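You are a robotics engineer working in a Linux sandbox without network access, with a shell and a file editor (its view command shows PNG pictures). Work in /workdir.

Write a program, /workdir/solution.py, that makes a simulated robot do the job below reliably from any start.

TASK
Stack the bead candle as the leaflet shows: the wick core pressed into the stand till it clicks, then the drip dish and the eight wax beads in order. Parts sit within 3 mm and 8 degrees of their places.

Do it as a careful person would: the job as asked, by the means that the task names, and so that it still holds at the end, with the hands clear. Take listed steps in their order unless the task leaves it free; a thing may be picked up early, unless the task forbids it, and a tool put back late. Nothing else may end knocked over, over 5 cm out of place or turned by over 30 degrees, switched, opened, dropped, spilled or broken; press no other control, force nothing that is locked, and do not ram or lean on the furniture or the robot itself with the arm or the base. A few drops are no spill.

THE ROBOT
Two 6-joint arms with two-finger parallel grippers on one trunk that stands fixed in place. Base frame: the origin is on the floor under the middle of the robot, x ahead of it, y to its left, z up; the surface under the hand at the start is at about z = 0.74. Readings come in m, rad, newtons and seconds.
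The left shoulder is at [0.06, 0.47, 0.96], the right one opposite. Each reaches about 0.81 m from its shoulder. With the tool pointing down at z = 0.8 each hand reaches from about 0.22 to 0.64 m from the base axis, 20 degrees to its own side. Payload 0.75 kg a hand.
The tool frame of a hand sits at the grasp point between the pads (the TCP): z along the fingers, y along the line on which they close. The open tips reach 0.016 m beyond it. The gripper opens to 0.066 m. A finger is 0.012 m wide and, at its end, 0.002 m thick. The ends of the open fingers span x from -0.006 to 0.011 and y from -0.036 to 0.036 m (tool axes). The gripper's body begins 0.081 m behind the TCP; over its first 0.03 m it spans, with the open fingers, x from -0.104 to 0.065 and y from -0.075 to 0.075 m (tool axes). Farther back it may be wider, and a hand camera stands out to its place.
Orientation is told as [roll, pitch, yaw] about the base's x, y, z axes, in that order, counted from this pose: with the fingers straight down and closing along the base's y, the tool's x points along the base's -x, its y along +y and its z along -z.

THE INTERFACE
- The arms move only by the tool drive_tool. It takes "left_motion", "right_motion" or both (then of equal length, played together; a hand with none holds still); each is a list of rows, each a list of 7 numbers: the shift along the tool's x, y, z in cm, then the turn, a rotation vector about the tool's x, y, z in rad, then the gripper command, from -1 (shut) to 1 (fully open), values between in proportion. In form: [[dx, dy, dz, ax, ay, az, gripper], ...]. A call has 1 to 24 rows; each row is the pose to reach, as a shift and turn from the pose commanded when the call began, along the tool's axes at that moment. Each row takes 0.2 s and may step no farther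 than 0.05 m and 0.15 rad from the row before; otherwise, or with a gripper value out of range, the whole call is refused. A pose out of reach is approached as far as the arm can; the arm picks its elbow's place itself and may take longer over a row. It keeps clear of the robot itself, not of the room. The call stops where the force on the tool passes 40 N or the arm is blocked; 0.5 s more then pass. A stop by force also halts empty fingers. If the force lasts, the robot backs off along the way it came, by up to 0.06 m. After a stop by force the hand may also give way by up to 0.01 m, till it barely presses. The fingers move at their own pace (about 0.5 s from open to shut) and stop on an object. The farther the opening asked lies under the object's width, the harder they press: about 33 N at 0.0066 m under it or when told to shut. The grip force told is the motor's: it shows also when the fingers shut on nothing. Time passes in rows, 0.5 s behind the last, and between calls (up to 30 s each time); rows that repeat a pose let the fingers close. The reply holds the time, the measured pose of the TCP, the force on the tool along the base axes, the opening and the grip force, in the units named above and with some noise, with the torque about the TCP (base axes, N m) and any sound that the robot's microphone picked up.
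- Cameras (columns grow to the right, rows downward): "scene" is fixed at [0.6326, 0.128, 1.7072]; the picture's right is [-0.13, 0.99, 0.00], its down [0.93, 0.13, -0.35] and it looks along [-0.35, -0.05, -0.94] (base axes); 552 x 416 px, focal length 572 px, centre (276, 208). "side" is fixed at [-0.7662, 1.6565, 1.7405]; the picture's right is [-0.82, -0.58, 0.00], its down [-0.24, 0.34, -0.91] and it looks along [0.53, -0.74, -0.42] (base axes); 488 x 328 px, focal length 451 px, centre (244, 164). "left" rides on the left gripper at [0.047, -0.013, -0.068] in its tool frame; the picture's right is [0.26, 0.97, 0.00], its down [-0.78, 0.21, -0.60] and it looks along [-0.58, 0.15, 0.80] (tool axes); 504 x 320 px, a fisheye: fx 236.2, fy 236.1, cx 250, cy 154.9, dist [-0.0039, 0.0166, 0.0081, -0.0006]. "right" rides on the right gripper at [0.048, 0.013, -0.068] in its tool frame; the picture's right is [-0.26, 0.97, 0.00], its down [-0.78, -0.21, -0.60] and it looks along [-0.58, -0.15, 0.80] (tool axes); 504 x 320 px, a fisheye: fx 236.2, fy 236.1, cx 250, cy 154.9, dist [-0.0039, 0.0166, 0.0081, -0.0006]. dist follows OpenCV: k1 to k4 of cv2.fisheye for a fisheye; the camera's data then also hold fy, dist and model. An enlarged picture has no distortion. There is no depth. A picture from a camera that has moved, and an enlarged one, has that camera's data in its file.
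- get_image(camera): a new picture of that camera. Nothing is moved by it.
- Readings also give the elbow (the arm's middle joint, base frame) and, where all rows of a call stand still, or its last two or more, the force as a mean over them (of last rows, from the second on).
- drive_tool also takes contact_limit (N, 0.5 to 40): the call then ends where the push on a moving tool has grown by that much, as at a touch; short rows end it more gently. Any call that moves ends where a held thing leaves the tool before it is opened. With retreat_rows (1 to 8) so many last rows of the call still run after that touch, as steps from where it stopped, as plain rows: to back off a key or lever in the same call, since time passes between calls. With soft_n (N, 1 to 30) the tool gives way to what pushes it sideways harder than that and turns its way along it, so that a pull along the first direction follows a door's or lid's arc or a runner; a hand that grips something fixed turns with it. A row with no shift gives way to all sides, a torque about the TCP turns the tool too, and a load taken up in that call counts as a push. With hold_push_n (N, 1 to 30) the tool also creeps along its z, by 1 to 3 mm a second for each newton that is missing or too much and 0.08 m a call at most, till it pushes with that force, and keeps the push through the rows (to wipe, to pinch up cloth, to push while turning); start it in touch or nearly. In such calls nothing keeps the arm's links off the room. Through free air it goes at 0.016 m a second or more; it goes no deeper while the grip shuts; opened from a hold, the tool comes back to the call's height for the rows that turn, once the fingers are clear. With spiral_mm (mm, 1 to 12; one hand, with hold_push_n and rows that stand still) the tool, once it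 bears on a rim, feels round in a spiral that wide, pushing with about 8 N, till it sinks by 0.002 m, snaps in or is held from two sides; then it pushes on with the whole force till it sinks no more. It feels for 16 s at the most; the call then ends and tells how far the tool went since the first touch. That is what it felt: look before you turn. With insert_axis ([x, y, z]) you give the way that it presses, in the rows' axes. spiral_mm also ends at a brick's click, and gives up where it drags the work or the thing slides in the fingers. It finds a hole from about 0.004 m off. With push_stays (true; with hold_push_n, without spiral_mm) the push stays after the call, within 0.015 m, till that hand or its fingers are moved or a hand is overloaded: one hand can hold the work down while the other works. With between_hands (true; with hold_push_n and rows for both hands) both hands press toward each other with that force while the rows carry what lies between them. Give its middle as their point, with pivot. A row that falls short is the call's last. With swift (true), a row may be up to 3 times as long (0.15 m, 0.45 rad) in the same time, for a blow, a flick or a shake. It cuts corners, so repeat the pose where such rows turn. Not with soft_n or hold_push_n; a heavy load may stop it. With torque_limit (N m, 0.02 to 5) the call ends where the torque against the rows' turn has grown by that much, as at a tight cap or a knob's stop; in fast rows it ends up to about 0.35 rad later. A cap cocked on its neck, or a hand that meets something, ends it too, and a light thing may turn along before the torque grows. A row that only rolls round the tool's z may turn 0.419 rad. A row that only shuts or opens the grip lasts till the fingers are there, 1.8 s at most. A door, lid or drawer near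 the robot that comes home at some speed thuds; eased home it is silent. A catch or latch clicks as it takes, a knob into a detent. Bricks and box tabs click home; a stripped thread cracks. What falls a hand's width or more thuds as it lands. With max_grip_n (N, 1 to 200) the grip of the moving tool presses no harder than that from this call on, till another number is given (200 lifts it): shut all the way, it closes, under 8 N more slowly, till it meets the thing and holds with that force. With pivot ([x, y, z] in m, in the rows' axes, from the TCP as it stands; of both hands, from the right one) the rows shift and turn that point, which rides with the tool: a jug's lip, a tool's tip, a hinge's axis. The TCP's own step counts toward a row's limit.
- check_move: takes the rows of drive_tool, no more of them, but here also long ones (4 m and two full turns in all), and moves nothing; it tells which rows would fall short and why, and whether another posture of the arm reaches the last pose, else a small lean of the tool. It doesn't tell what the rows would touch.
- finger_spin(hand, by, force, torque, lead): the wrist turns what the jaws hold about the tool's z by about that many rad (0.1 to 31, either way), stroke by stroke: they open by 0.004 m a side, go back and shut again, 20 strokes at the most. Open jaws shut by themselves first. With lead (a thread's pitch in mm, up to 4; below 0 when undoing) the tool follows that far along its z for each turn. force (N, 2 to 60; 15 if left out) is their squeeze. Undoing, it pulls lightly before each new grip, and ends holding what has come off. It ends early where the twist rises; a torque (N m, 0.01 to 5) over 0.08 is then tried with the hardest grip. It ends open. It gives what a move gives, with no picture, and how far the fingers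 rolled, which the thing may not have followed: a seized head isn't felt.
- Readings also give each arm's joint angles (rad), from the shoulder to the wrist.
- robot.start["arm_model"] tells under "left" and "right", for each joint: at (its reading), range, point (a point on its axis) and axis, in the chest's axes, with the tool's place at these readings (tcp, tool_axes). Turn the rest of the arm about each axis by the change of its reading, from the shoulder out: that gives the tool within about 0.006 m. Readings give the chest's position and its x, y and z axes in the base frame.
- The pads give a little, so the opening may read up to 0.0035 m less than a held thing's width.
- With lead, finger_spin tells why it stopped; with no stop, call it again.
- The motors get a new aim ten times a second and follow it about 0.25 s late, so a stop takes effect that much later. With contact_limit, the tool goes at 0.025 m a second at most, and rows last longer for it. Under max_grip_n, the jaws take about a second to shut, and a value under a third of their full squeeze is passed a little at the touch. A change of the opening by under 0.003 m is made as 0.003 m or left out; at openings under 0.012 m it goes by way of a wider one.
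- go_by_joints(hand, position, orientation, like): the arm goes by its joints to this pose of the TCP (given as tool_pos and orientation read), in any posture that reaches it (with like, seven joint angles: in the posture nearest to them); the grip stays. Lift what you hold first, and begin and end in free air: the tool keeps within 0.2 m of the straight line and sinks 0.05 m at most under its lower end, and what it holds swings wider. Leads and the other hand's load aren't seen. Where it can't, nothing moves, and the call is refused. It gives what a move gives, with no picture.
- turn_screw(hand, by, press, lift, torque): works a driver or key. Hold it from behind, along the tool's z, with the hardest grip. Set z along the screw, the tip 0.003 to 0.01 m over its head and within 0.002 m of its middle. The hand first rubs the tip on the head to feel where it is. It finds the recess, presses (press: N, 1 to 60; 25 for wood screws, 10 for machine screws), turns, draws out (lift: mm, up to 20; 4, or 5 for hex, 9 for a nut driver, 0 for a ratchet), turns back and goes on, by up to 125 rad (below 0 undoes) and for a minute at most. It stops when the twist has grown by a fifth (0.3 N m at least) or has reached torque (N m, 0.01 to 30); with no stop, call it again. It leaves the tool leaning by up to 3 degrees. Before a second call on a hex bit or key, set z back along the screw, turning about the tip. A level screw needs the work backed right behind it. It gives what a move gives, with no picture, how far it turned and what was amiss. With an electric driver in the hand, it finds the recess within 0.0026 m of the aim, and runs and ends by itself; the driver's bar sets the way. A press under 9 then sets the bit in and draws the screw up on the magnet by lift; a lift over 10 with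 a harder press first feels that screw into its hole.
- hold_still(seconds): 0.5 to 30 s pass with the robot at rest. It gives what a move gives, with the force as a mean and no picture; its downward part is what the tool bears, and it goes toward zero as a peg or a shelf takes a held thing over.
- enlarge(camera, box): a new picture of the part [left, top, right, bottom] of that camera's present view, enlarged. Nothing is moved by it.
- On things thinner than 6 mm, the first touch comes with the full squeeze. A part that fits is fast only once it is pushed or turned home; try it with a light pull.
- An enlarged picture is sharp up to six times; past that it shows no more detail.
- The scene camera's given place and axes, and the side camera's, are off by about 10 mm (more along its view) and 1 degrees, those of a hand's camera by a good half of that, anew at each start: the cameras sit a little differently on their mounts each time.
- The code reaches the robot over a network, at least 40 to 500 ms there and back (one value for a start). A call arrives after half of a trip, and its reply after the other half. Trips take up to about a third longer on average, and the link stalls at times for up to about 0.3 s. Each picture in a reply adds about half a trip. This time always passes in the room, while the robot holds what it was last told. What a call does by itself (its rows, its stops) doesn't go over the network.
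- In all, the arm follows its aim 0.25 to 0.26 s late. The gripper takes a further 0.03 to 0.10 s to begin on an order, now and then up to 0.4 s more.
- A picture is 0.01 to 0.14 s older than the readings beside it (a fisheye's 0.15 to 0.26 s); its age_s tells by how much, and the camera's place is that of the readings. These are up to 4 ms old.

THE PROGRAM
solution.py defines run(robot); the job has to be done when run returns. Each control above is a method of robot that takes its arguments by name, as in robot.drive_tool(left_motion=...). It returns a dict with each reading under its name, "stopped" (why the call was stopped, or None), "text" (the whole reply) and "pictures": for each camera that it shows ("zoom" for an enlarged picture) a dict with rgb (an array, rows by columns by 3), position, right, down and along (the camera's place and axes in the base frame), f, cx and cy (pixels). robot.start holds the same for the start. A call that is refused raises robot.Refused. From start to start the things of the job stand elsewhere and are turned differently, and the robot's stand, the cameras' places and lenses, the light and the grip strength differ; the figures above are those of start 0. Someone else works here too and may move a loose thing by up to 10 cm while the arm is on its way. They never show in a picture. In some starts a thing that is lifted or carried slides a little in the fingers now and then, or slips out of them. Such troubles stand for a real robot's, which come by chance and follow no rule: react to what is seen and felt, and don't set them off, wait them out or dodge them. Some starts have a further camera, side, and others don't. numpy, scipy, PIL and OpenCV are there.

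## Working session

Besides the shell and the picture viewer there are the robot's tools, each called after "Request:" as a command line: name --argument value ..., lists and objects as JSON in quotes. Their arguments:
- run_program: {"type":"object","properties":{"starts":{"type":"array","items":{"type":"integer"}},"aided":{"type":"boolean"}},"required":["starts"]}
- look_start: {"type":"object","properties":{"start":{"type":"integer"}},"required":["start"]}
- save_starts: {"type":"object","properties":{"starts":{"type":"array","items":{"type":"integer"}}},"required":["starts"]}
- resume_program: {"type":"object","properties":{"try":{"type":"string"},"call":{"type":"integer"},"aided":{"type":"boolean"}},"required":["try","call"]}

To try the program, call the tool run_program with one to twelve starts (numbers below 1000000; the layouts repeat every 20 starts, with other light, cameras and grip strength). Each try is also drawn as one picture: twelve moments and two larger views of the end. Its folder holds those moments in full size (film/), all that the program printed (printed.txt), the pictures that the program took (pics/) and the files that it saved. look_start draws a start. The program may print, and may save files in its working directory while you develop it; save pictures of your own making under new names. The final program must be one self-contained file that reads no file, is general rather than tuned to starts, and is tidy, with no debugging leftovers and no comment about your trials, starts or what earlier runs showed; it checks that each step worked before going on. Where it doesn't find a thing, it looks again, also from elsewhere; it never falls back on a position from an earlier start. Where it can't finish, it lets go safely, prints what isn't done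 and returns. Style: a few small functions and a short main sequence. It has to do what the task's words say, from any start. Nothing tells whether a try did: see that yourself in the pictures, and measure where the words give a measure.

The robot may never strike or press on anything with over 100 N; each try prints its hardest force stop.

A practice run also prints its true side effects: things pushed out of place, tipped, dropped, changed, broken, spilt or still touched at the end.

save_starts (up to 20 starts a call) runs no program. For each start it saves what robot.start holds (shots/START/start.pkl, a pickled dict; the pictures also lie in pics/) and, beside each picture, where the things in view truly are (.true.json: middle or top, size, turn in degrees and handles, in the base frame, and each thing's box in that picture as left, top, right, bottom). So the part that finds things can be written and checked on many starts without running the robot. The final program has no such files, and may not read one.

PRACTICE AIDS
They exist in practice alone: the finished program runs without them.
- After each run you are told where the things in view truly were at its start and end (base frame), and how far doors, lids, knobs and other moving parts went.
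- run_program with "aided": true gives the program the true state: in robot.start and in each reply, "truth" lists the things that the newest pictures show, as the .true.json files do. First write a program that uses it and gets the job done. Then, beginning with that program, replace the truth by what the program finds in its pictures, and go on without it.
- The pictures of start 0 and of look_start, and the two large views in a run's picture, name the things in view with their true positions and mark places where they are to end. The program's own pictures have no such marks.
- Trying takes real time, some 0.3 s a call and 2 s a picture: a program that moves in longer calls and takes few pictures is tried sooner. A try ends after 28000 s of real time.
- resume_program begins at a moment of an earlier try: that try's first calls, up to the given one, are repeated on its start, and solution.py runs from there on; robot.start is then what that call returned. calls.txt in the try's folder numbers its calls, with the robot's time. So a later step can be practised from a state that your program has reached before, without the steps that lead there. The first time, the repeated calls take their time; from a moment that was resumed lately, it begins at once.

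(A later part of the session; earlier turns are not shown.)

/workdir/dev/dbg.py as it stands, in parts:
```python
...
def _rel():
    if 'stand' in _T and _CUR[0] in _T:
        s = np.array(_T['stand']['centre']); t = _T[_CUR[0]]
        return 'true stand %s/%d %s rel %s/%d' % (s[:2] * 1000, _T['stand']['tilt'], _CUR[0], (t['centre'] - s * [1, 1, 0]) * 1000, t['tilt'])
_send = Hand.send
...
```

```bash
cd /workdir; sed -n 1,175p runs/008_start0/trace.txt | sed 's/  */ /g; s/\[ /[/g; s/true stand//' | cut -c1-190
```

```text
== survey c0 t0
 #0 c4 fit stand 0.76 at [385.7 78.3 739.5] d [-1.9 0.4 -0.5] ax [2.2 0.8] | err [-14.7 -10.5 -0.5] tilt 0
== seat_core core c4 t6
 #1 c5 fit core 0.50 at [436.1 -222.2 742.6] d [-1.4 -5.6 -4.4] ax [1. 1.2] | err [-16.5 -11.7 -6.4] tilt 0
== overlook core right c5 t7
 c6 r [333.5 -290.1 952.6] lag [-0.9 -4.5 -7.5] att [-0. 0. -0.] q [0. 72.8 0.1] F [-1.9 -1.5 -1.4] w 66.0 
 #2 c8 fit Fingers 0.86 at [331.3 -286. 947. ] d [-2.4 4. -5.5] ax [-1.5 -0.2]
 #3 c12 fit core 0.19 at [319.5 -232.4 767.1] d [18.6 -10.9 20. ] ax [-1.9 -5.1] | err [-137.1 -30.2 17.8] tilt 0
 #4 c14 fit core 0.47 at [445.6 -197.7 747. ] d [1.5 1. -0. ] ax [-0.3 -2.6] | err [-8.8 7.8 -2.1] tilt 0
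 c15 r [393.7 -236.2 961.4] lag [-1.5 -1.2 -8.4] att [47. 0. 0.] q [-0.3 15.2 0.2] F [2.5 1.6 -0.5] w 66.0 
 c16 r [394.8 -234.1 846.3] lag [-0.4 0.5 0.8] att [47. 0. 0.] q [-0.6 -13.1 0.2] F [0.6 0.2 1.2] w 66.0 
 #5 c18 fit core 0.51 at [461.1 -216.9 746.9] d [14.2 -18. -0. ] ax [-2.7 -0.2] | err [3.5 -8.3 -2.1] tilt 0
== level_by right c18 t20
 skew [-0.9 2.4 1. ]
 c19 r [433.6 -230.3 796.6] lag [1.7 -6.7 -4.8] att [49.4 -0. -1.8] q [0.1 -23.3 -2.2] F [-1.2 -0.9 1.6] w 66.0 
 c20 r [439.9 -228.6 800.3] lag [1.5 -7.5 -7.1] att [50.8 -0. -1.7] q [0.4 -24.4 -1.9] F [-2.2 -1. 1.4] w 66.0 
 #6 c22 fit core 0.56 at [458.1 -218.3 746.4] d [1.9 -0.9 2.5] ax [0.1 0. ] | err [4.3 -9.3 -2.6] tilt 0
 c23 r [454.7 -219.3 789.1] lag [1. -6.2 -4.4] att [49.4 -0. -1.8] q [0.6 -22.9 -2.1] F [-2.4 -0.3 1. ] w 66.0 
 c24 r [459.1 -216.2 783.3] lag [2.2 -7. -5.7] att [50.2 -0. -2.1] q [0.6 -23.5 -2.1] F [-1.5 -1. 1.5] w 66.0 
 #7 c26 fit core 0.55 at [457.6 -217.8 747.5] d [-0.4 0.5 1.1] ax [0.5 0.2] | err [4.2 -8.6 -1.5] tilt 0
 c27 r [462.2 -215.9 785.5] lag [1.2 -4.8 -5.6] att [50.9 -0. -2.3] q [-0.5 -24.5 -2. ] F [-1.9 -0.3 1.4] w 66.0 
 c28 r [462.1 -216.9 785. ] lag [-0.4 -3.5 -5.6] att [50.6 -0. -1.7] q [0.1 -24.4 -2.2] F [-0.3 -0.3 -0.1] w 66.0 
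 c29 r [461.9 -216.2 785.1] lag [-1.3 -1.9 -5.4] att [50.4 -0. -1.5] q [0.5 -24.4 -2.2] F [-0.6 -0.1 -1. ] w 66.0 
 c30 r [460.2 -216.1 784.1] lag [-1.3 -1.7 -6.1] att [50.2 -0. -1.5] q [0.1 -24.4 -1.8] F [0.2 -0.2 -1.2] w 66.0 
== take core right c30 t29
 c31 r [460.1 -216. 784.2] lag [-1.2 -1.7 -6. ] att [50.2 -0. -1.5] q [-0.8 -24.5 -1. ] F [0.2 0.7 1.1] w 8.4 
 c32 r [458.8 -217.1 790.9] lag [-1.4 -3.3 -11.3] att [50.2 -0. -1.5] q [-0.5 -22.7 -1.3] F [1.3 1.1 -3.3] w 8.4  [401. 89.]/0 core rel [52. -298. 831.]/1
 c33 r [459. -216.3 801.3] lag [-1.1 -4.3 -12.8] att [50.7 -0. -1.6] q [-0.4 -21. -1.3] F [2.7 1.5 -1.3] w 8.4  [401. 89.]/0 core rel [52. -297. 842.]/1
 c34 r [459. -216.4 812.3] lag [-0.9 -5.4 -13.8] att [51.1 -0. -1.6] q [-0.5 -19.3 -1.2] F [1.2 -0.2 -1.9] w 8.4  [401. 89.]/0 core rel [52. -298. 853.]/0
 c35 r [455.8 -219.2 952.6] lag [-0.6 -3.6 -17.1] att [49.2 -0. -1.6] q [-0.6 11.7 -0.7] F [0.5 -0.2 -1.9] w 8.4  [401. 89.]/0 core rel [52. -302. 994.]/3
 #8 c37 fit CORE_FOOT 0.49 at [454.1 -220.6 914.6] d [1.8 1. -1.4] ax [1.2 0.4] | err [1.7 -6.1 -3.4] tilt 3
 c38 r [355.9 3.1 959.8] lag [-0.2 -3.6 -10. ] att [48.2 -0. -2. ] q [0. 19. -2.1] F [-1.3 -3.2 -0.8] w 8.4  [401. 89.]/0 core rel [-48. -82. 1000.]/3
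 c39 r [356.7 5.5 843.7] lag [0.4 -1.3 -4.6] att [48.2 -0. -2. ] q [-4.7 -0.9 2.4] F [0.4 0.7 1.6] w 8.4  [401. 89.]/0 core rel [-50. -79. 884.]/2
 #9 c41 fit stand 0.46 at [403. 80.9 741.4] d [-1.7 -0.5 1.4] ax [1.6 0.8] | err [2.5 -7.8 1.4] tilt 0
== level_by right c41 t44
 skew [-0.3 0.9 0.3]
 c42 r [401.8 77.3 830.5] lag [0.6 -7.4 -10.6] att [46.7 -0. -0.8] q [0. 12.3 -1. ] F [-2.9 -2.4 1.3] w 8.4  [401. 89.]/0 core rel [-3. -7. 870.]/4
 c43 r [406.4 84.1 823.2] lag [0.7 -6.9 -11.8] att [48. -0. -0.5] q [-0.2 11.3 -0.3] F [-1.4 -3.7 1.3] w 8.4  [401. 89.]/0 core rel [1. 0. 863.]/3
 c44 r [407.9 85.9 824.2] lag [0.6 -4.2 -9.2] att [48.3 -0. -0.9] q [-0.8 10.5 0.1] F [-0.3 -2.8 1.3] w 8.4  [401. 89.]/0 core rel [2. 1. 864.]/3
 c45 r [407.7 86.5 824.1] lag [1. -1.2 -7. ] att [48. -0. -1.] q [0. 10. -0.6] F [0.2 1.5 1.2] w 8.4  [401. 89.]/0 core rel [2. 1. 864.]/2
 c46 r [406.1 81.8 818.5] lag [0.3 -2.8 -10.2] att [47.4 -0. -1.1] q [-1.7 10. 0.6] F [0.6 2.1 0.1] w 8.4  [401. 89.]/0 core rel [0. -2. 859.]/3
 c47 r [404.5 80.2 816.1] lag [0.2 -6.4 -16.6] att [47.6 -0. -0.7] q [-0.9 10.7 -0.1] F [-1.6 -2.1 0.6] w 8.4  [401. 89.]/0 core rel [-1. -4. 856.]/4
 c48 r [404.8 82.7 818.6] lag [0.9 -7.9 -20. ] att [48.6 -0. -0.4] q [0.6 10.5 -1.1] F [-0.6 -1.1 -0.8] w 8.4  [401. 89.]/0 core rel [0. -2. 859.]/3
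 c49 r [405.9 83.6 819.8] lag [1.2 -8.1 -22.7] att [49. -0. -0.8] q [0.1 10.2 -0.8] F [-1.2 -1.9 -0.3] w 8.4  [401. 89.]/0 core rel [0. -1. 860.]/3
 c50 r [406.6 84.6 822. ] lag [1.5 -7.2 -22.6] att [49.1 -0. -0.9] q [0.2 10.3 -0.9] F [-0.9 -1.8 -1.2] w 8.4  [401. 89.]/0 core rel [1. 0. 862.]/3
 c51 r [406.6 84.3 822.1] lag [1.7 -6.4 -22. ] att [49. -0. -1.] q [0.2 10.4 -1. ] F [-0.5 -0.1 -0.4] w 8.4  [401. 89.]/0 core rel [1. 0. 862.]/3
 #10 c53 fit CORE_FOOT 0.57 at [405.2 81.8 785.3] d [-1.2 -1.6 1.7] ax [-1.2 -1.8] | err [1.6 -9.5 -0.7] tilt 3
 #11 c55 fit stand 0.62 at [404.1 83.1 744.4] d [-1.7 0.8 0.6] ax [0.1 0.1] | err [3.1 -5.9 4.4] tilt 0
 c56 r [407.6 85.5 827.6] lag [-0.1 -7. -14.8] att [46.7 -0. -0.8] q [0. 14.1 -0.9] F [-2.9 -2.9 -0.4] w 8.4  [401. 89.]/0 core rel [3. 2. 868.]/4
 c57 r [408.7 87.7 825. ] lag [-1.5 -5.3 -11.5] att [46.1 -0. -0.7] q [0.3 14.6 -1. ] F [-2.2 -3.9 0.9] w 8.4  [401. 89.]/0 core rel [4. 4. 865.]/5
 c58 r [407.4 87. 821.5] lag [-2.2 -4.7 -11.2] att [45.8 -0. -0.7] q [-0.5 15. -0.1] F [-1.1 -5.2 1. ] w 8.4  [401. 89.]/0 core rel [3. 3. 862.]/5
 c59 r [406.5 89.4 823. ] lag [-0.9 -2.7 -8.7] att [46. -0. -0.8] q [0.9 14.4 -1.8] F [0.1 -0.4 1. ] w 8.4  [401. 89.]/0 core rel [2. 6. 863.]/5
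 c60 r [406.3 89. 822.2] lag [0.4 -1.2 -7.3] att [45.7 -0. -0.7] q [0.8 14.3 -1.8] F [1.2 0.9 0.5] w 8.4  [401. 89.]/0 core rel [2. 5. 862.]/5
 c61 r [406.3 86. 818.8] lag [0.1 -2. -9.1] att [45.3 -0. -0.6] q [-0.8 14.3 0.1] F [1.2 1.4 0.7] w 8.4  [401. 89.]/0 core rel [2. 2. 859.]/5
 c62 r [405.6 84.9 817.8] lag [-0.2 -4.1 -12.2] att [45.4 -0. -0.8] q [-0.8 14.7 0.2] F [-1.2 -1.3 0.6] w 8.4  [401. 89.]/0 core rel [1. 2. 858.]/6
 c63 r [405.5 84.8 817.7] lag [-0.4 -6.3 -15.9] att [45.9 -0. -0.9] q [-0.7 14.9 -0.1] F [-0.3 -2.7 0.2] w 8.4  [401. 89.]/0 core rel [1. 2. 858.]/6
 c64 r [406.1 86.1 819. ] lag [-0.5 -7.1 -18.4] att [46.7 -0. -0.9] q [-0.8 14.5 -0.1] F [-1.5 -2.6 1.1] w 8.4  [401. 89.]/0 core rel [2. 3. 859.]/5
 c65 r [406.3 86.6 819.6] lag [-0.4 -7.5 -19.7] att [46.9 -0. -0.7] q [-0.8 14.4 -0.1] F [-1.2 -1.2 0.5] w 8.4  [401. 89.]/0 core rel [2. 3. 860.]/5
 #12 c67 fit CORE_FOOT 0.57 at [403.4 81.9 784. ] d [-0.4 -0.5 1.2] ax [0.7 1.9] | err [1.3 -7.6 -0. ] tilt 5
 #13 c69 fit stand 0.58 at [403.5 83.5 744.7] d [-0.6 0.4 0.2] ax [0.3 0. ] | err [2.6 -5.5 4.7] tilt 0
 #14 c71 fit CORE_FOOT 0.57 at [403.7 82. 784.9] d [0.1 0.2 0.5] ax [1.2 2.6] | err [2.3 -7.6 -0.2] tilt 5
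 #15 c73 fit stand 0.57 at [403.4 83.5 744.6] d [-0. -0. -0.1] ax [0.4 0. ] | err [2.6 -5.5 4.6] tilt 0
 c74 r [407.1 89.7 819.6] lag [-0.1 -3.7 -18.7] att [49.7 -0. -0.4] q [0.6 9.5 -1.1] F [1.9 2.6 -0.1] w 8.4  [401. 89.]/0 core rel [1. 5. 859.]/2
 c75 r [404.6 86.1 813.6] lag [0.5 -5.1 -24.6] att [49.7 -0. -0.5] q [0.6 9. -1.1] F [3. 4.4 -2.4] w 8.4  [401. 89.]/0 core rel [-1. 1. 854.]/3
 c76 r [405.5 86.6 817.7] lag [0.8 -5.9 -26.5] att [50.2 -0. -0.6] q [0.1 8.6 -0.8] F [3.5 4.7 -1.6] w 8.4  [401. 89.]/0 core rel [-1. 1. 858.]/2
 c77 r [405.5 86.6 817.9] lag [1. -6.6 -29.1] att [50. -0. -0.5] q [0.1 8.5 -0.8] F [1.9 2.4 -2.4] w 8.4  [401. 89.]/0 core rel [-1. 1. 858.]/2
 c78 r [406.1 85.2 818.6] lag [-0. -8. -30.9] att [49.9 -0. -0.4] q [-1.8 9.1 1.6] F [1.7 0.7 -2.5] w 8.4  [401. 89.]/0 core rel [0. 0. 859.]/2
 c79 r [406. 85.6 819.9] lag [-0.7 -9.1 -30.9] att [50. -0. -0.7] q [-1.3 9.9 0.6] F [0.4 0.8 -2.4] w 8.4  [401. 89.]/0 core rel [0. 1. 860.]/3
 c80 r [406.4 87.4 822.5] lag [-0.8 -8.6 -28.1] att [50.6 -0. -0.5] q [-0.3 9.5 -0.3] F [1. 0.8 -1. ] w 8.4  [401. 89.]/0 core rel [0. 3. 862.]/2
 c81 r [406.9 88.5 823.8] lag [-0.8 -6.9 -24.5] att [50.6 -0. -0.6] q [-0.2 9.2 -0.2] F [0.2 0.2 -0.6] w 8.4  [401. 89.]/0 core rel [1. 3. 864.]/2
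 c82 r [408. 88.7 824.3] lag [-1.5 -4.7 -20.6] att [50.2 -0. -0.6] q [-1.6 9. 1.1] F [1.4 1.1 -2.1] w 8.4  [401. 89.]/0 core rel [2. 3. 864.]/2
 c83 r [406.4 88. 822.8] lag [-1.3 -3.8 -18.4] att [49.6 -0. -0.7] q [0.2 9. -1.1] F [2.4 2.7 -1.4] w 8.4  [401. 89.]/0 core rel [0. 3. 863.]/2
 c84 r [404.5 87.6 821.4] lag [0.2 -4. -17.2] att [49.2 -0. -0.5] q [2.4 9. -3. ] F [2.5 1.7 -1.5] w 8.4  [401. 89.]/0 core rel [-1. 3. 861.]/2
 c85 r [405.5 86.7 821. ] lag [0.4 -4.6 -16.2] att [49.1 -0. -0.4] q [-0.1 9.1 -0.1] F [0. 0.9 -0.2] w 8.4  [401. 89.]/0 core rel [0. 2. 861.]/2
 #16 c87 fit CORE_FOOT 0.58 at [403.9 84.5 784. ] d [0.6 0.8 -1.1] ax [-0.7 -1.8] | err [1.9 -7.9 -1.1] tilt 2
 #17 c89 fit stand 0.57 at [404.1 83.1 744.6] d [0.7 -0.4 -0.1] ax [0.3 0. ] | err [3.2 -5.9 4.6] tilt 0
 c90 r [405.1 85.8 821.8] lag [1.1 -6. -11.4] att [47.3 -0. -0.9] q [0.1 11.9 -1.4] F [-2.6 -3.1 0.3] w 8.4  [401. 89.]/0 core rel [0. 2. 862.]/4
 c91 r [405.9 87. 817.5] lag [1.7 -5.7 -11.7] att [47. -0. -0.4] q [0.5 12.2 -1.1] F [-3.4 -4.3 1. ] w 8.4  [401. 89.]/0 core rel [1. 3. 857.]/4
 c92 r [406.6 85.9 813.1] lag [1.2 -5.9 -12.1] att [47. -0. -0.6] q [0.6 12.2 -1.3] F [-1.9 -2.5 1.4] w 8.4  [401. 89.]/0 core rel [2. 2. 853.]/4
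 c93 r [408.2 87.9 812.7] lag [0.4 -3.8 -8.5] att [47.4 -0. -0.7] q [0.2 11.1 -1.1] F [-0.8 -1.1 0.9] w 8.4  [401. 89.]/0 core rel [3. 4. 853.]/3
 c94 r [408.2 88.3 812.1] lag [-0.2 -1.5 -5.2] att [46.9 -0. -0.6] q [0.2 10.7 -1. ] F [1.4 0.4 1.9] w 8.4  [401. 89.]/0 core rel [3. 4. 852.]/3
 c95 r [407.2 86.4 809.4] lag [-0.9 -1. -3.9] att [46.2 -0. -0.6] q [0. 10.9 -0.7] F [1.2 0.2 0.7] w 8.4  [401. 89.]/0 core rel [2. 2. 849.]/4
 c96 r [407.3 86.6 808.2] lag [-1.7 -0.5 -1.2] att [46. -0. -0.8] q [-0.5 10.5 -0.1] F [0.8 0.9 3.9] w 8.4  [401. 89.]/0 core rel [2. 2. 848.]/4
 c97 r [407.3 87.1 807.7] lag [-2.1 0.5 2.3] att [45.7 -0. -0.9] q [0.7 10.3 -1.8] F [0.2 1.1 5.5] w 8.4  [401. 89.]/0 core rel [2. 3. 848.]/4
 c98 r [407.3 87.2 807.5] lag [-2.5 1.5 6. ] att [45.2 -0. -0.6] q [-1. 10.3 0.3] F [1.2 0. 6.8] w 8.4  [401. 89.]/0 core rel [2. 3. 848.]/4
 c99 r [407.2 88. 806.1] lag [-2.3 3.1 8.5] att [44.8 -0. -0.6] q [-0.4 10.2 -0.7] F [2.2 2.6 6.6] w 8.4  [401. 89.]/0 core rel [2. 4. 846.]/3
 c100 r [407.6 88. 805.7] lag [-2.6 5. 12.1] att [44.3 -0. -0.3] q [1.6 10.1 -2.4] F [2.8 4.6 8.1] w 8.4  [401. 89.]/0 core rel [2. 4. 846.]/3
 c101 r [405.6 84.8 794.2] lag [-2.9 3.5 4.7] att [43.8 -0. -0.3] q [1.5 10.6 -2.1] F [3.6 3.7 3.4] w 8.4  [401. 89.]/0 core rel [-2. -2. 834.]/1
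 c102 r [405.4 84.9 794. ] lag [-2.9 1.9 0.6] att [44.7 -0. -0.6] q [-0.1 10.5 -0.7] F [3.2 3.9 2.4] w 8.4  [401. 89.]/0 core rel [-2. -2. 834.]/2
 c103 r [405.5 84.7 793.5] lag [-3.1 0.1 -3.9] att [45.5 -0. -0.5] q [0.2 10. -0.8] F [3.4 2.7 2.9] w 8.4  [401. 89.]/0 core rel [-2. -2. 833.]/2
 c104 r [405.5 84.7 793.3] lag [-3.4 -1.6 -8. ] att [46. -0. -0.7] q [0.8 9.6 -1.8] F [3.6 2.8 2.7] w 8.4  [401. 89.]/0 core rel [-2. -2. 833.]/2
 c105 r [405.5 84.8 793.4] lag [-3.6 -3.4 -11.9] att [46.5 -0. -0.5] q [0.6 9.6 -1.4] F [-0.3 -0.1 0.5] w 8.4  [401. 89.]/0 core rel [-2. -2. 833.]/2
 c106 r [405.5 84.7 793.5] lag [-3.8 -5.2 -15.7] att [46.7 -0. -0.5] q [-1.8 9.7 1.3] F [1.7 1.8 -0.3] w 8.4  [401. 89.]/0 core rel [-2. -2. 833.]/2
 c107 r [405.4 85.1 793.3] lag [-3.7 -6.7 -9.9] att [47.1 -0. -0.6] q [-0.3 9.5 -0.6] F [-4. -8.4 3.5] w 8.4  [401. 89.]/0 core rel [-2. -2. 833.]/2
 c108 r [407. 87. 793.] lag [-3.9 -5.9 -4.2] att [47.4 -0. -0.5] q [-1. 8.9 0.5] F [-7.4 -13.1 10. ] w 8.4  [401. 89.]/0 core rel [0. 2. 833.]/1
 c109 r [407.6 88.4 792.8] lag [-4. -3.7 1.5] att [47.2 -0. -0.8] q [-0.9 8.2 0.2] F [-7.8 -13.5 13.1] w 8.4  [401. 90.]/0 core rel [1. 3. 833.]/3
 c110 r [407.9 88.8 792.8] lag [-4.2 -1.1 7.4] att [46.2 -0. -0.8] q [0. 8.2 -0.8] F [-10.6 -17.5 19.1] w 8.4  [401. 90.]/0 core rel [2. 4. 833.]/4
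 c111 r [408.3 89.3 792.8] lag [-4.3 2.3 13.3] att [45.3 -0. -0.7] q [-0.7 8.7 0. ] F [-8.2 -15.1 18.3] w 8.4  [401. 90.]/1 core rel [2. 4. 833.]/4
 c112 r [408.4 89.4 792.7] lag [-4.6 5.8 19.1] att [44.6 -0. -0.8] q [-0.5 8.7 -0.1] F [-8.2 -12.8 20.7] w 8.4  [401. 90.]/1 core rel [2. 4. 833.]/4
 c113 r [408.5 89.3 792.4] lag [-4.9 9.1 24.7] att [43.9 -0. -0.9] q [-0.7 8.2 0.1] F [-7.6 -12.7 25.7] w 8.4  [401. 90.]/0 core rel [2. 4. 833.]/4
 c114 r [408.4 89.2 792.3] lag [-5.2 12.4 30.5] att [42.9 -0. -1. ] q [0.1 8.1 -0.9] F [-6.2 -11.7 27. ] w 8.4  [401. 90.]/0 core rel [2. 4. 833.]/4
 !c115 drive_tool ['heard: snap']
 c115 r [407.9 89. 791.5] lag [-5.2 15.2 35.6] att [42. -0. -0.9] q [0.2 8.1 -1. ] F [-0.6 -3.6 22.8] w 8.4  [401. 90.]/0 core rel [2. 3. 832.]/3
 c116 r [407.9 89. 791.8] lag [-0. 0. 0.3] att [46.5 -0. -0.8] q [0.3 8.1 -1. ] F [-2.9 -4. 10.8] w 8.4  [401. 90.]/0 core rel [2. 3. 832.]/3
== let_go right c116 t111
 c117 r [407.6 89.2 791.9] lag [0.4 0. 0.4] att [46.5 -0. -0.8] q [0.9 8.2 -1.7] F [-0.3 1. 0.6] w 66.0  [401. 90.]/0 core rel [0. 0. 832.]/0
 c118 r [386.1 54.5 813.6] lag [0.2 -4.4 -22.9] att [46.5 -0. -0.7] q [0.9 8.1 -1.6] F [2.3 3.8 -1.7] w 66.0 
== survey c118 t112
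 c119 r [383.9 50.1 973.2] lag [-0.3 -4.1 -26.5] att [44.2 -0. -0.6] q [0. 35.7 -0.8] F [0. 0.8 -2.2] w 66.0 
 #18 c122 fit stand 0.71 at [386.1 79. 740.2] d [-1.6 -0.9 0.1] ax [1.9 0.8] | err [-14.4 -10.8 0.1] tilt 0
== meet_stand left c122 t117
== overlook stand left c122 t117
 c123 l [304.2 174.7 953.3] lag [-1.5 -5.6 -6.8] att [-0. 0. 0.] q [0.2 75.9 0.1] F [-2.5 2.8 -0.2] w 66.0 
 #19 c125 fit Fingers 0.84 at [302.9 174.6 960.4] d [-1.9 0.3 7.1] ax [-1. 0.7]
 #20 c129 fit stand 0.64 at [415.1 111. 738.4] d [4.4 -6. -1.7] ax [-3.7 -5.4] | err [13. 19.4 -1.7] tilt 0
== level_by left c129 t124
 skew [6.3 -1.8 0.1]
 c130 l [302.7 177.3 985. ] lag [0.2 -3.6 -15.3] att [-1. 0. -0.2] q [-0.1 83.9 0.1] F [0.9 -0.9 -0.8] w 66.0 
== meet_stand right c131 t126
== overlook stand right c131 t126
 c133 r [339.3 -22. 951.6] lag [0.6 -3.1 -8.5] att [0.9 0. -0.3] q [0.1 92.5 -0.4] F [-4. -3.8 -1.7] w 66.0 
 c134 r [339.2 -21.9 960.6] lag [0.7 -3. -9.5] att [0.9 0. -0.3] q [0.1 94.3 -0.4] F [-3.6 -5.6 -1.1] w 66.0 
 #21 c138 fit stand 0.60 at [385.1 93.1 743.6] d [1.5 2.9 3.6] ax [2.3 -0.9] | err [-15.2 2.8 3.6] tilt 0
== level_by right c138 t134
 skew [2.2 0.4 0.3]
 c139 r [338.3 -24.1 990.9] lag [-0.3 -2.2 -9.2] att [-0.2 -0. -0.3] q [0.1 102.8 -0.4] F [-3.6 -4.9 -1.4] w 66.0 
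== survey c140 t136
 #22 c142 fit stand 0.71 at [386.1 79. 740.1] d [-1.6 -0.9 0.1] ax [1.9 0.8] | err [-14.4 -10.8 0.1] tilt 0
== stack dish c142 t138
== pick dish c142 t138
 #23 c143 fit dish 0.63 at [343.2 -83.6 758.4] d [3.4 2.5 11.4] ax [2.8 1.4] | err [-12.5 -8.4 9.9] tilt 0
== best_grasp dish left c143 t139
 -> Grasp(cost=np.float64(0.4047195430103036), lean=30, spin=np.float64(0.0))
== best_grasp dish right c143 t139
 -> Grasp(cost=np.float64(0.05695578091201247), lean=30, spin=np.float64(0.0))
== overlook dish right c143 t139
 c144 r [273.1 -175.6 955.6] lag [1.2 -4.6 -4.5] att [0.4 -2.2 -0.4] q [2.2 74.4 -2. ] F [-1.6 -2.2 -0.6] w 66.0 
 #24 c148 fit dish 0.69 at [349.2 -75.4 750.9] d [-0.8 -1.5 3.9] ax [-0.3 -0.2] | err [-6.8 -0.5 2.4] tilt 0
== best_grasp dish right c148 t144
 -> Grasp(cost=np.float64(0.057500173718640274), lean=30, spin=np.float64(0.0))
 c149 r [342.8 -83.3 967. ] lag [-0.1 -1.9 -2.9] att [30.5 0. 3.5] q [-0.2 42.1 3.7] F [-0.1 0.3 0.9] w 66.0 
 c150 r [343.6 -82.1 799.6] lag [0.1 -0.5 -2. ] att [30.5 0. 3.5] q [-0.9 12.9 4.2] F [0.5 0.7 1.1] w 66.0 
 #25 c152 fit dish 0.63 at [357.7 -81.8 749.9] d [8.4 -6.3 -0.9] ax [-1.4 0.9] | err [1.6 -6.7 1.4] tilt 0
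 c153 r [351.7 -86.3 792.4] lag [1.7 -2.2 -3.3] att [31.1 0. 3.6] q [0. 11.1 3.6] F [-0.3 0.6 0.7] w 66.0 
 c154 r [353.8 -86.9 785.8] lag [1.3 -3.1 -3.9] att [31.3 0. 3.4] q [0. 9.9 3.5] F [-0.5 -0.6 1.1] w 66.0 
 c155 r [353.8 -86.8 779. ] lag [0.9 -3.9 -4.7] att [31.4 0. 3.3] q [1.2 8.8 1.5] F [-1.4 -0.5 1.1] w 66.0 
 c156 r [353.9 -86.7 773.2] lag [0.5 -4.6 -4.5] att [31.4 0. 4. ] q [1.4 7.9 2.4] F [-0.2 -0.2 1.1] w 66.0 
 c157 r [355.2 -87.4 767.5] lag [-1.4 -5.1 -4.8] att [31.4 0. 3.5] q [-1.2 7.1 5. ] F [-0.5 -1.1 1.6] w 66.0 
 c158 r [354.1 -87.4 766.3] lag [-2.4 -6.1 -5.2] att [31.4 0. 3.3] q [0.5 7.1 2.5] F [-1.7 -2. 0.4] w 66.0 
 c159 r [353. -85.7 766.2] lag [-1.5 -6.6 -5.6] att [31.6 0. 3.7] q [0.1 6.9 3.3] F [-1.2 -1.2 1.3] w 66.0 
 c160 r [352.8 -85. 766.2] lag [0.1 -6.7 -6.1] att [31.6 0. 3.7] q [1.7 7. 1.9] F [-2.2 -2.5 1.3] w 66.0 
 c161 r [353.1 -85. 766.6] lag [1.3 -6.5 -6.2] att [31.6 0. 3.6] q [2.7 7. 0.7] F [-2.8 -0.6 0.6] w 66.0 
 c162 r [355.2 -86.3 766.5] lag [0.1 -6. -6.2] att [31.6 0. 3.6] q [-1.9 7. 5.6] F [-0.6 -0.7 0.9] w 66.0 
 c163 r [355.2 -85.2 766.9] lag [-0.3 -4.8 -5.8] att [31.6 0. 3.3] q [-0.6 6.8 3.8] F [-0.6 0. 0. ] w 66.0 
 c164 r [354.8 -85.3 766.7] lag [-0.5 -3.9 -5.7] att [31.4 0. 3.5] q [-1.4 6.9 4.9] F [0.5 0. 0.4] w 66.0 
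 c165 r [354.7 -85.4 766.6] lag [-0.7 -3.2 -5.6] att [31.2 0. 3.5] q [-1.4 6.9 4.9] F [-0.2 1.2 1. ] w 66.0 
 #26 c167 fit dish 0.60 at [357.8 -81.4 749.9] d [0.1 0.4 -0. ] ax [-1.4 1.2] | err [1.7 -6.3 1.4] tilt 0
 #27 c167 fit dish 0.27 at [363.1 -76.7 745.7] d [4.6 4.3 -4.5] ax [-16.7 -15.4] | err [5.5 -3.2 -3.2] tilt 0
 c168 r [357.3 -82. 760.3] lag [-0.4 -6. -5.9] att [31.2 0. 3.4] q [-1.6 7.2 5.2] F [-0.8 -2. 2. ] w 66.0 
 c169 r [357.2 -81.1 754. ] lag [0.4 -7.9 -6.7] att [31.4 0. 3.1] q [1.4 6.7 1.5] F [-2.2 -1.4 1.1] w 66.0 
 c170 r [359.5 -79. 754.1] lag [0.7 -7. -6.2] att [31.9 0. 3.7] q [0.2 6.3 3.8] F [-2. -3.6 2.7] w 66.0 
 c171 r [360.6 -78.1 754.5] lag [0.7 -4.7 -5.3] att [31.9 0. 3. ] q [1.5 6. 1.4] F [-1.9 -1.2 0.8] w 66.0 
 c172 r [362.3 -78.2 754.5] lag [-0.8 -1.6 -4.5] att [31.5 0. 3.4] q [-1. 5.7 4.5] F [0.7 0.5 1.4] w 66.0 
 c173 r [361.2 -78.8 753.9] lag [-1.6 0.5 -4.3] att [30.9 0. 3.3] q [0.6 5.9 2.1] F [1.3 0.7 2.3] w 66.0 
 c174 r [361.1 -78.9 753.9] lag [-2.5 2.4 -3.9] att [30.6 0. 3.9] q [2.2 5.9 0.3] F [2.8 2.1 4.5] w 66.0 
 c175 r [359.7 -79.5 754.1] lag [-2.7 3.1 -3.4] att [30.3 0. 4.7] q [0.1 6.2 3.5] F [3.4 3. 4.5] w 66.0 
 #28 c177 fit dish 0.56 at [357.3 -81.1 749.9] d [-0.5 0.4 -0. ] ax [-1.4 1.2] | err [1.1 -6. 1.4] tilt 0
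 #29 c177 fit dish 0.26 at [358.2 -80.1 750.1] d [-0.4 0.8 0. ] ax [-15.5 -10.2] | err [0.7 -6.1 1.3] tilt 0
 c178 r [359.1 -80. 753.9] lag [-3.1 2.8 -3.1] att [30.4 0. 4.2] q [-1.9 6.2 5.1] F [2.8 2. 3.2] w 66.0 
== take dish right c178 t169
 c179 r [359.1 -81.2 753.7] lag [-3.9 1.9 -3.3] att [30.4 0. 4.2] q [1. 6.2 2.2] F [3.6 3.7 3.4] w 57.9 
 c180 r [353.1 -85.3 754.1] lag [-1.8 -4.5 -14.8] att [30.4 -0. 4.2] q [0.4 8.4 4. ] F [1.6 1.6 -3.8] w 57.9  [401. 90.]/0 dish rel [-50. -171. 755.]/1
 c181 r [355.8 -82.6 763.8] lag [-0. -7.5 -17. ] att [32.2 -0. 3.1] q [-0.6 8.2 4. ] F [1.8 1.9 -3.1] w 57.9  [401. 90.]/0 dish rel [-47. -168. 765.]/1
 c182 r [357.1 -81.9 774.3] lag [1.1 -9.2 -18.6] att [32.9 -0. 3. ] q [0.5 9.2 2.5] F [1.2 1.7 -2.6] w 57.9  [401. 90.]/0 dish rel [-46. -167. 775.]/1
 c183 r [359.3 -82.3 784.4] lag [0.2 -10.1 -20.5] att [33. -0. 3.3] q [1.4 10.7 2. ] F [0.3 0. -3.8] w 57.9  [401. 90.]/0 dish rel [-44. -168. 785.]/1
```

View /workdir/runs/008_start1/film.png

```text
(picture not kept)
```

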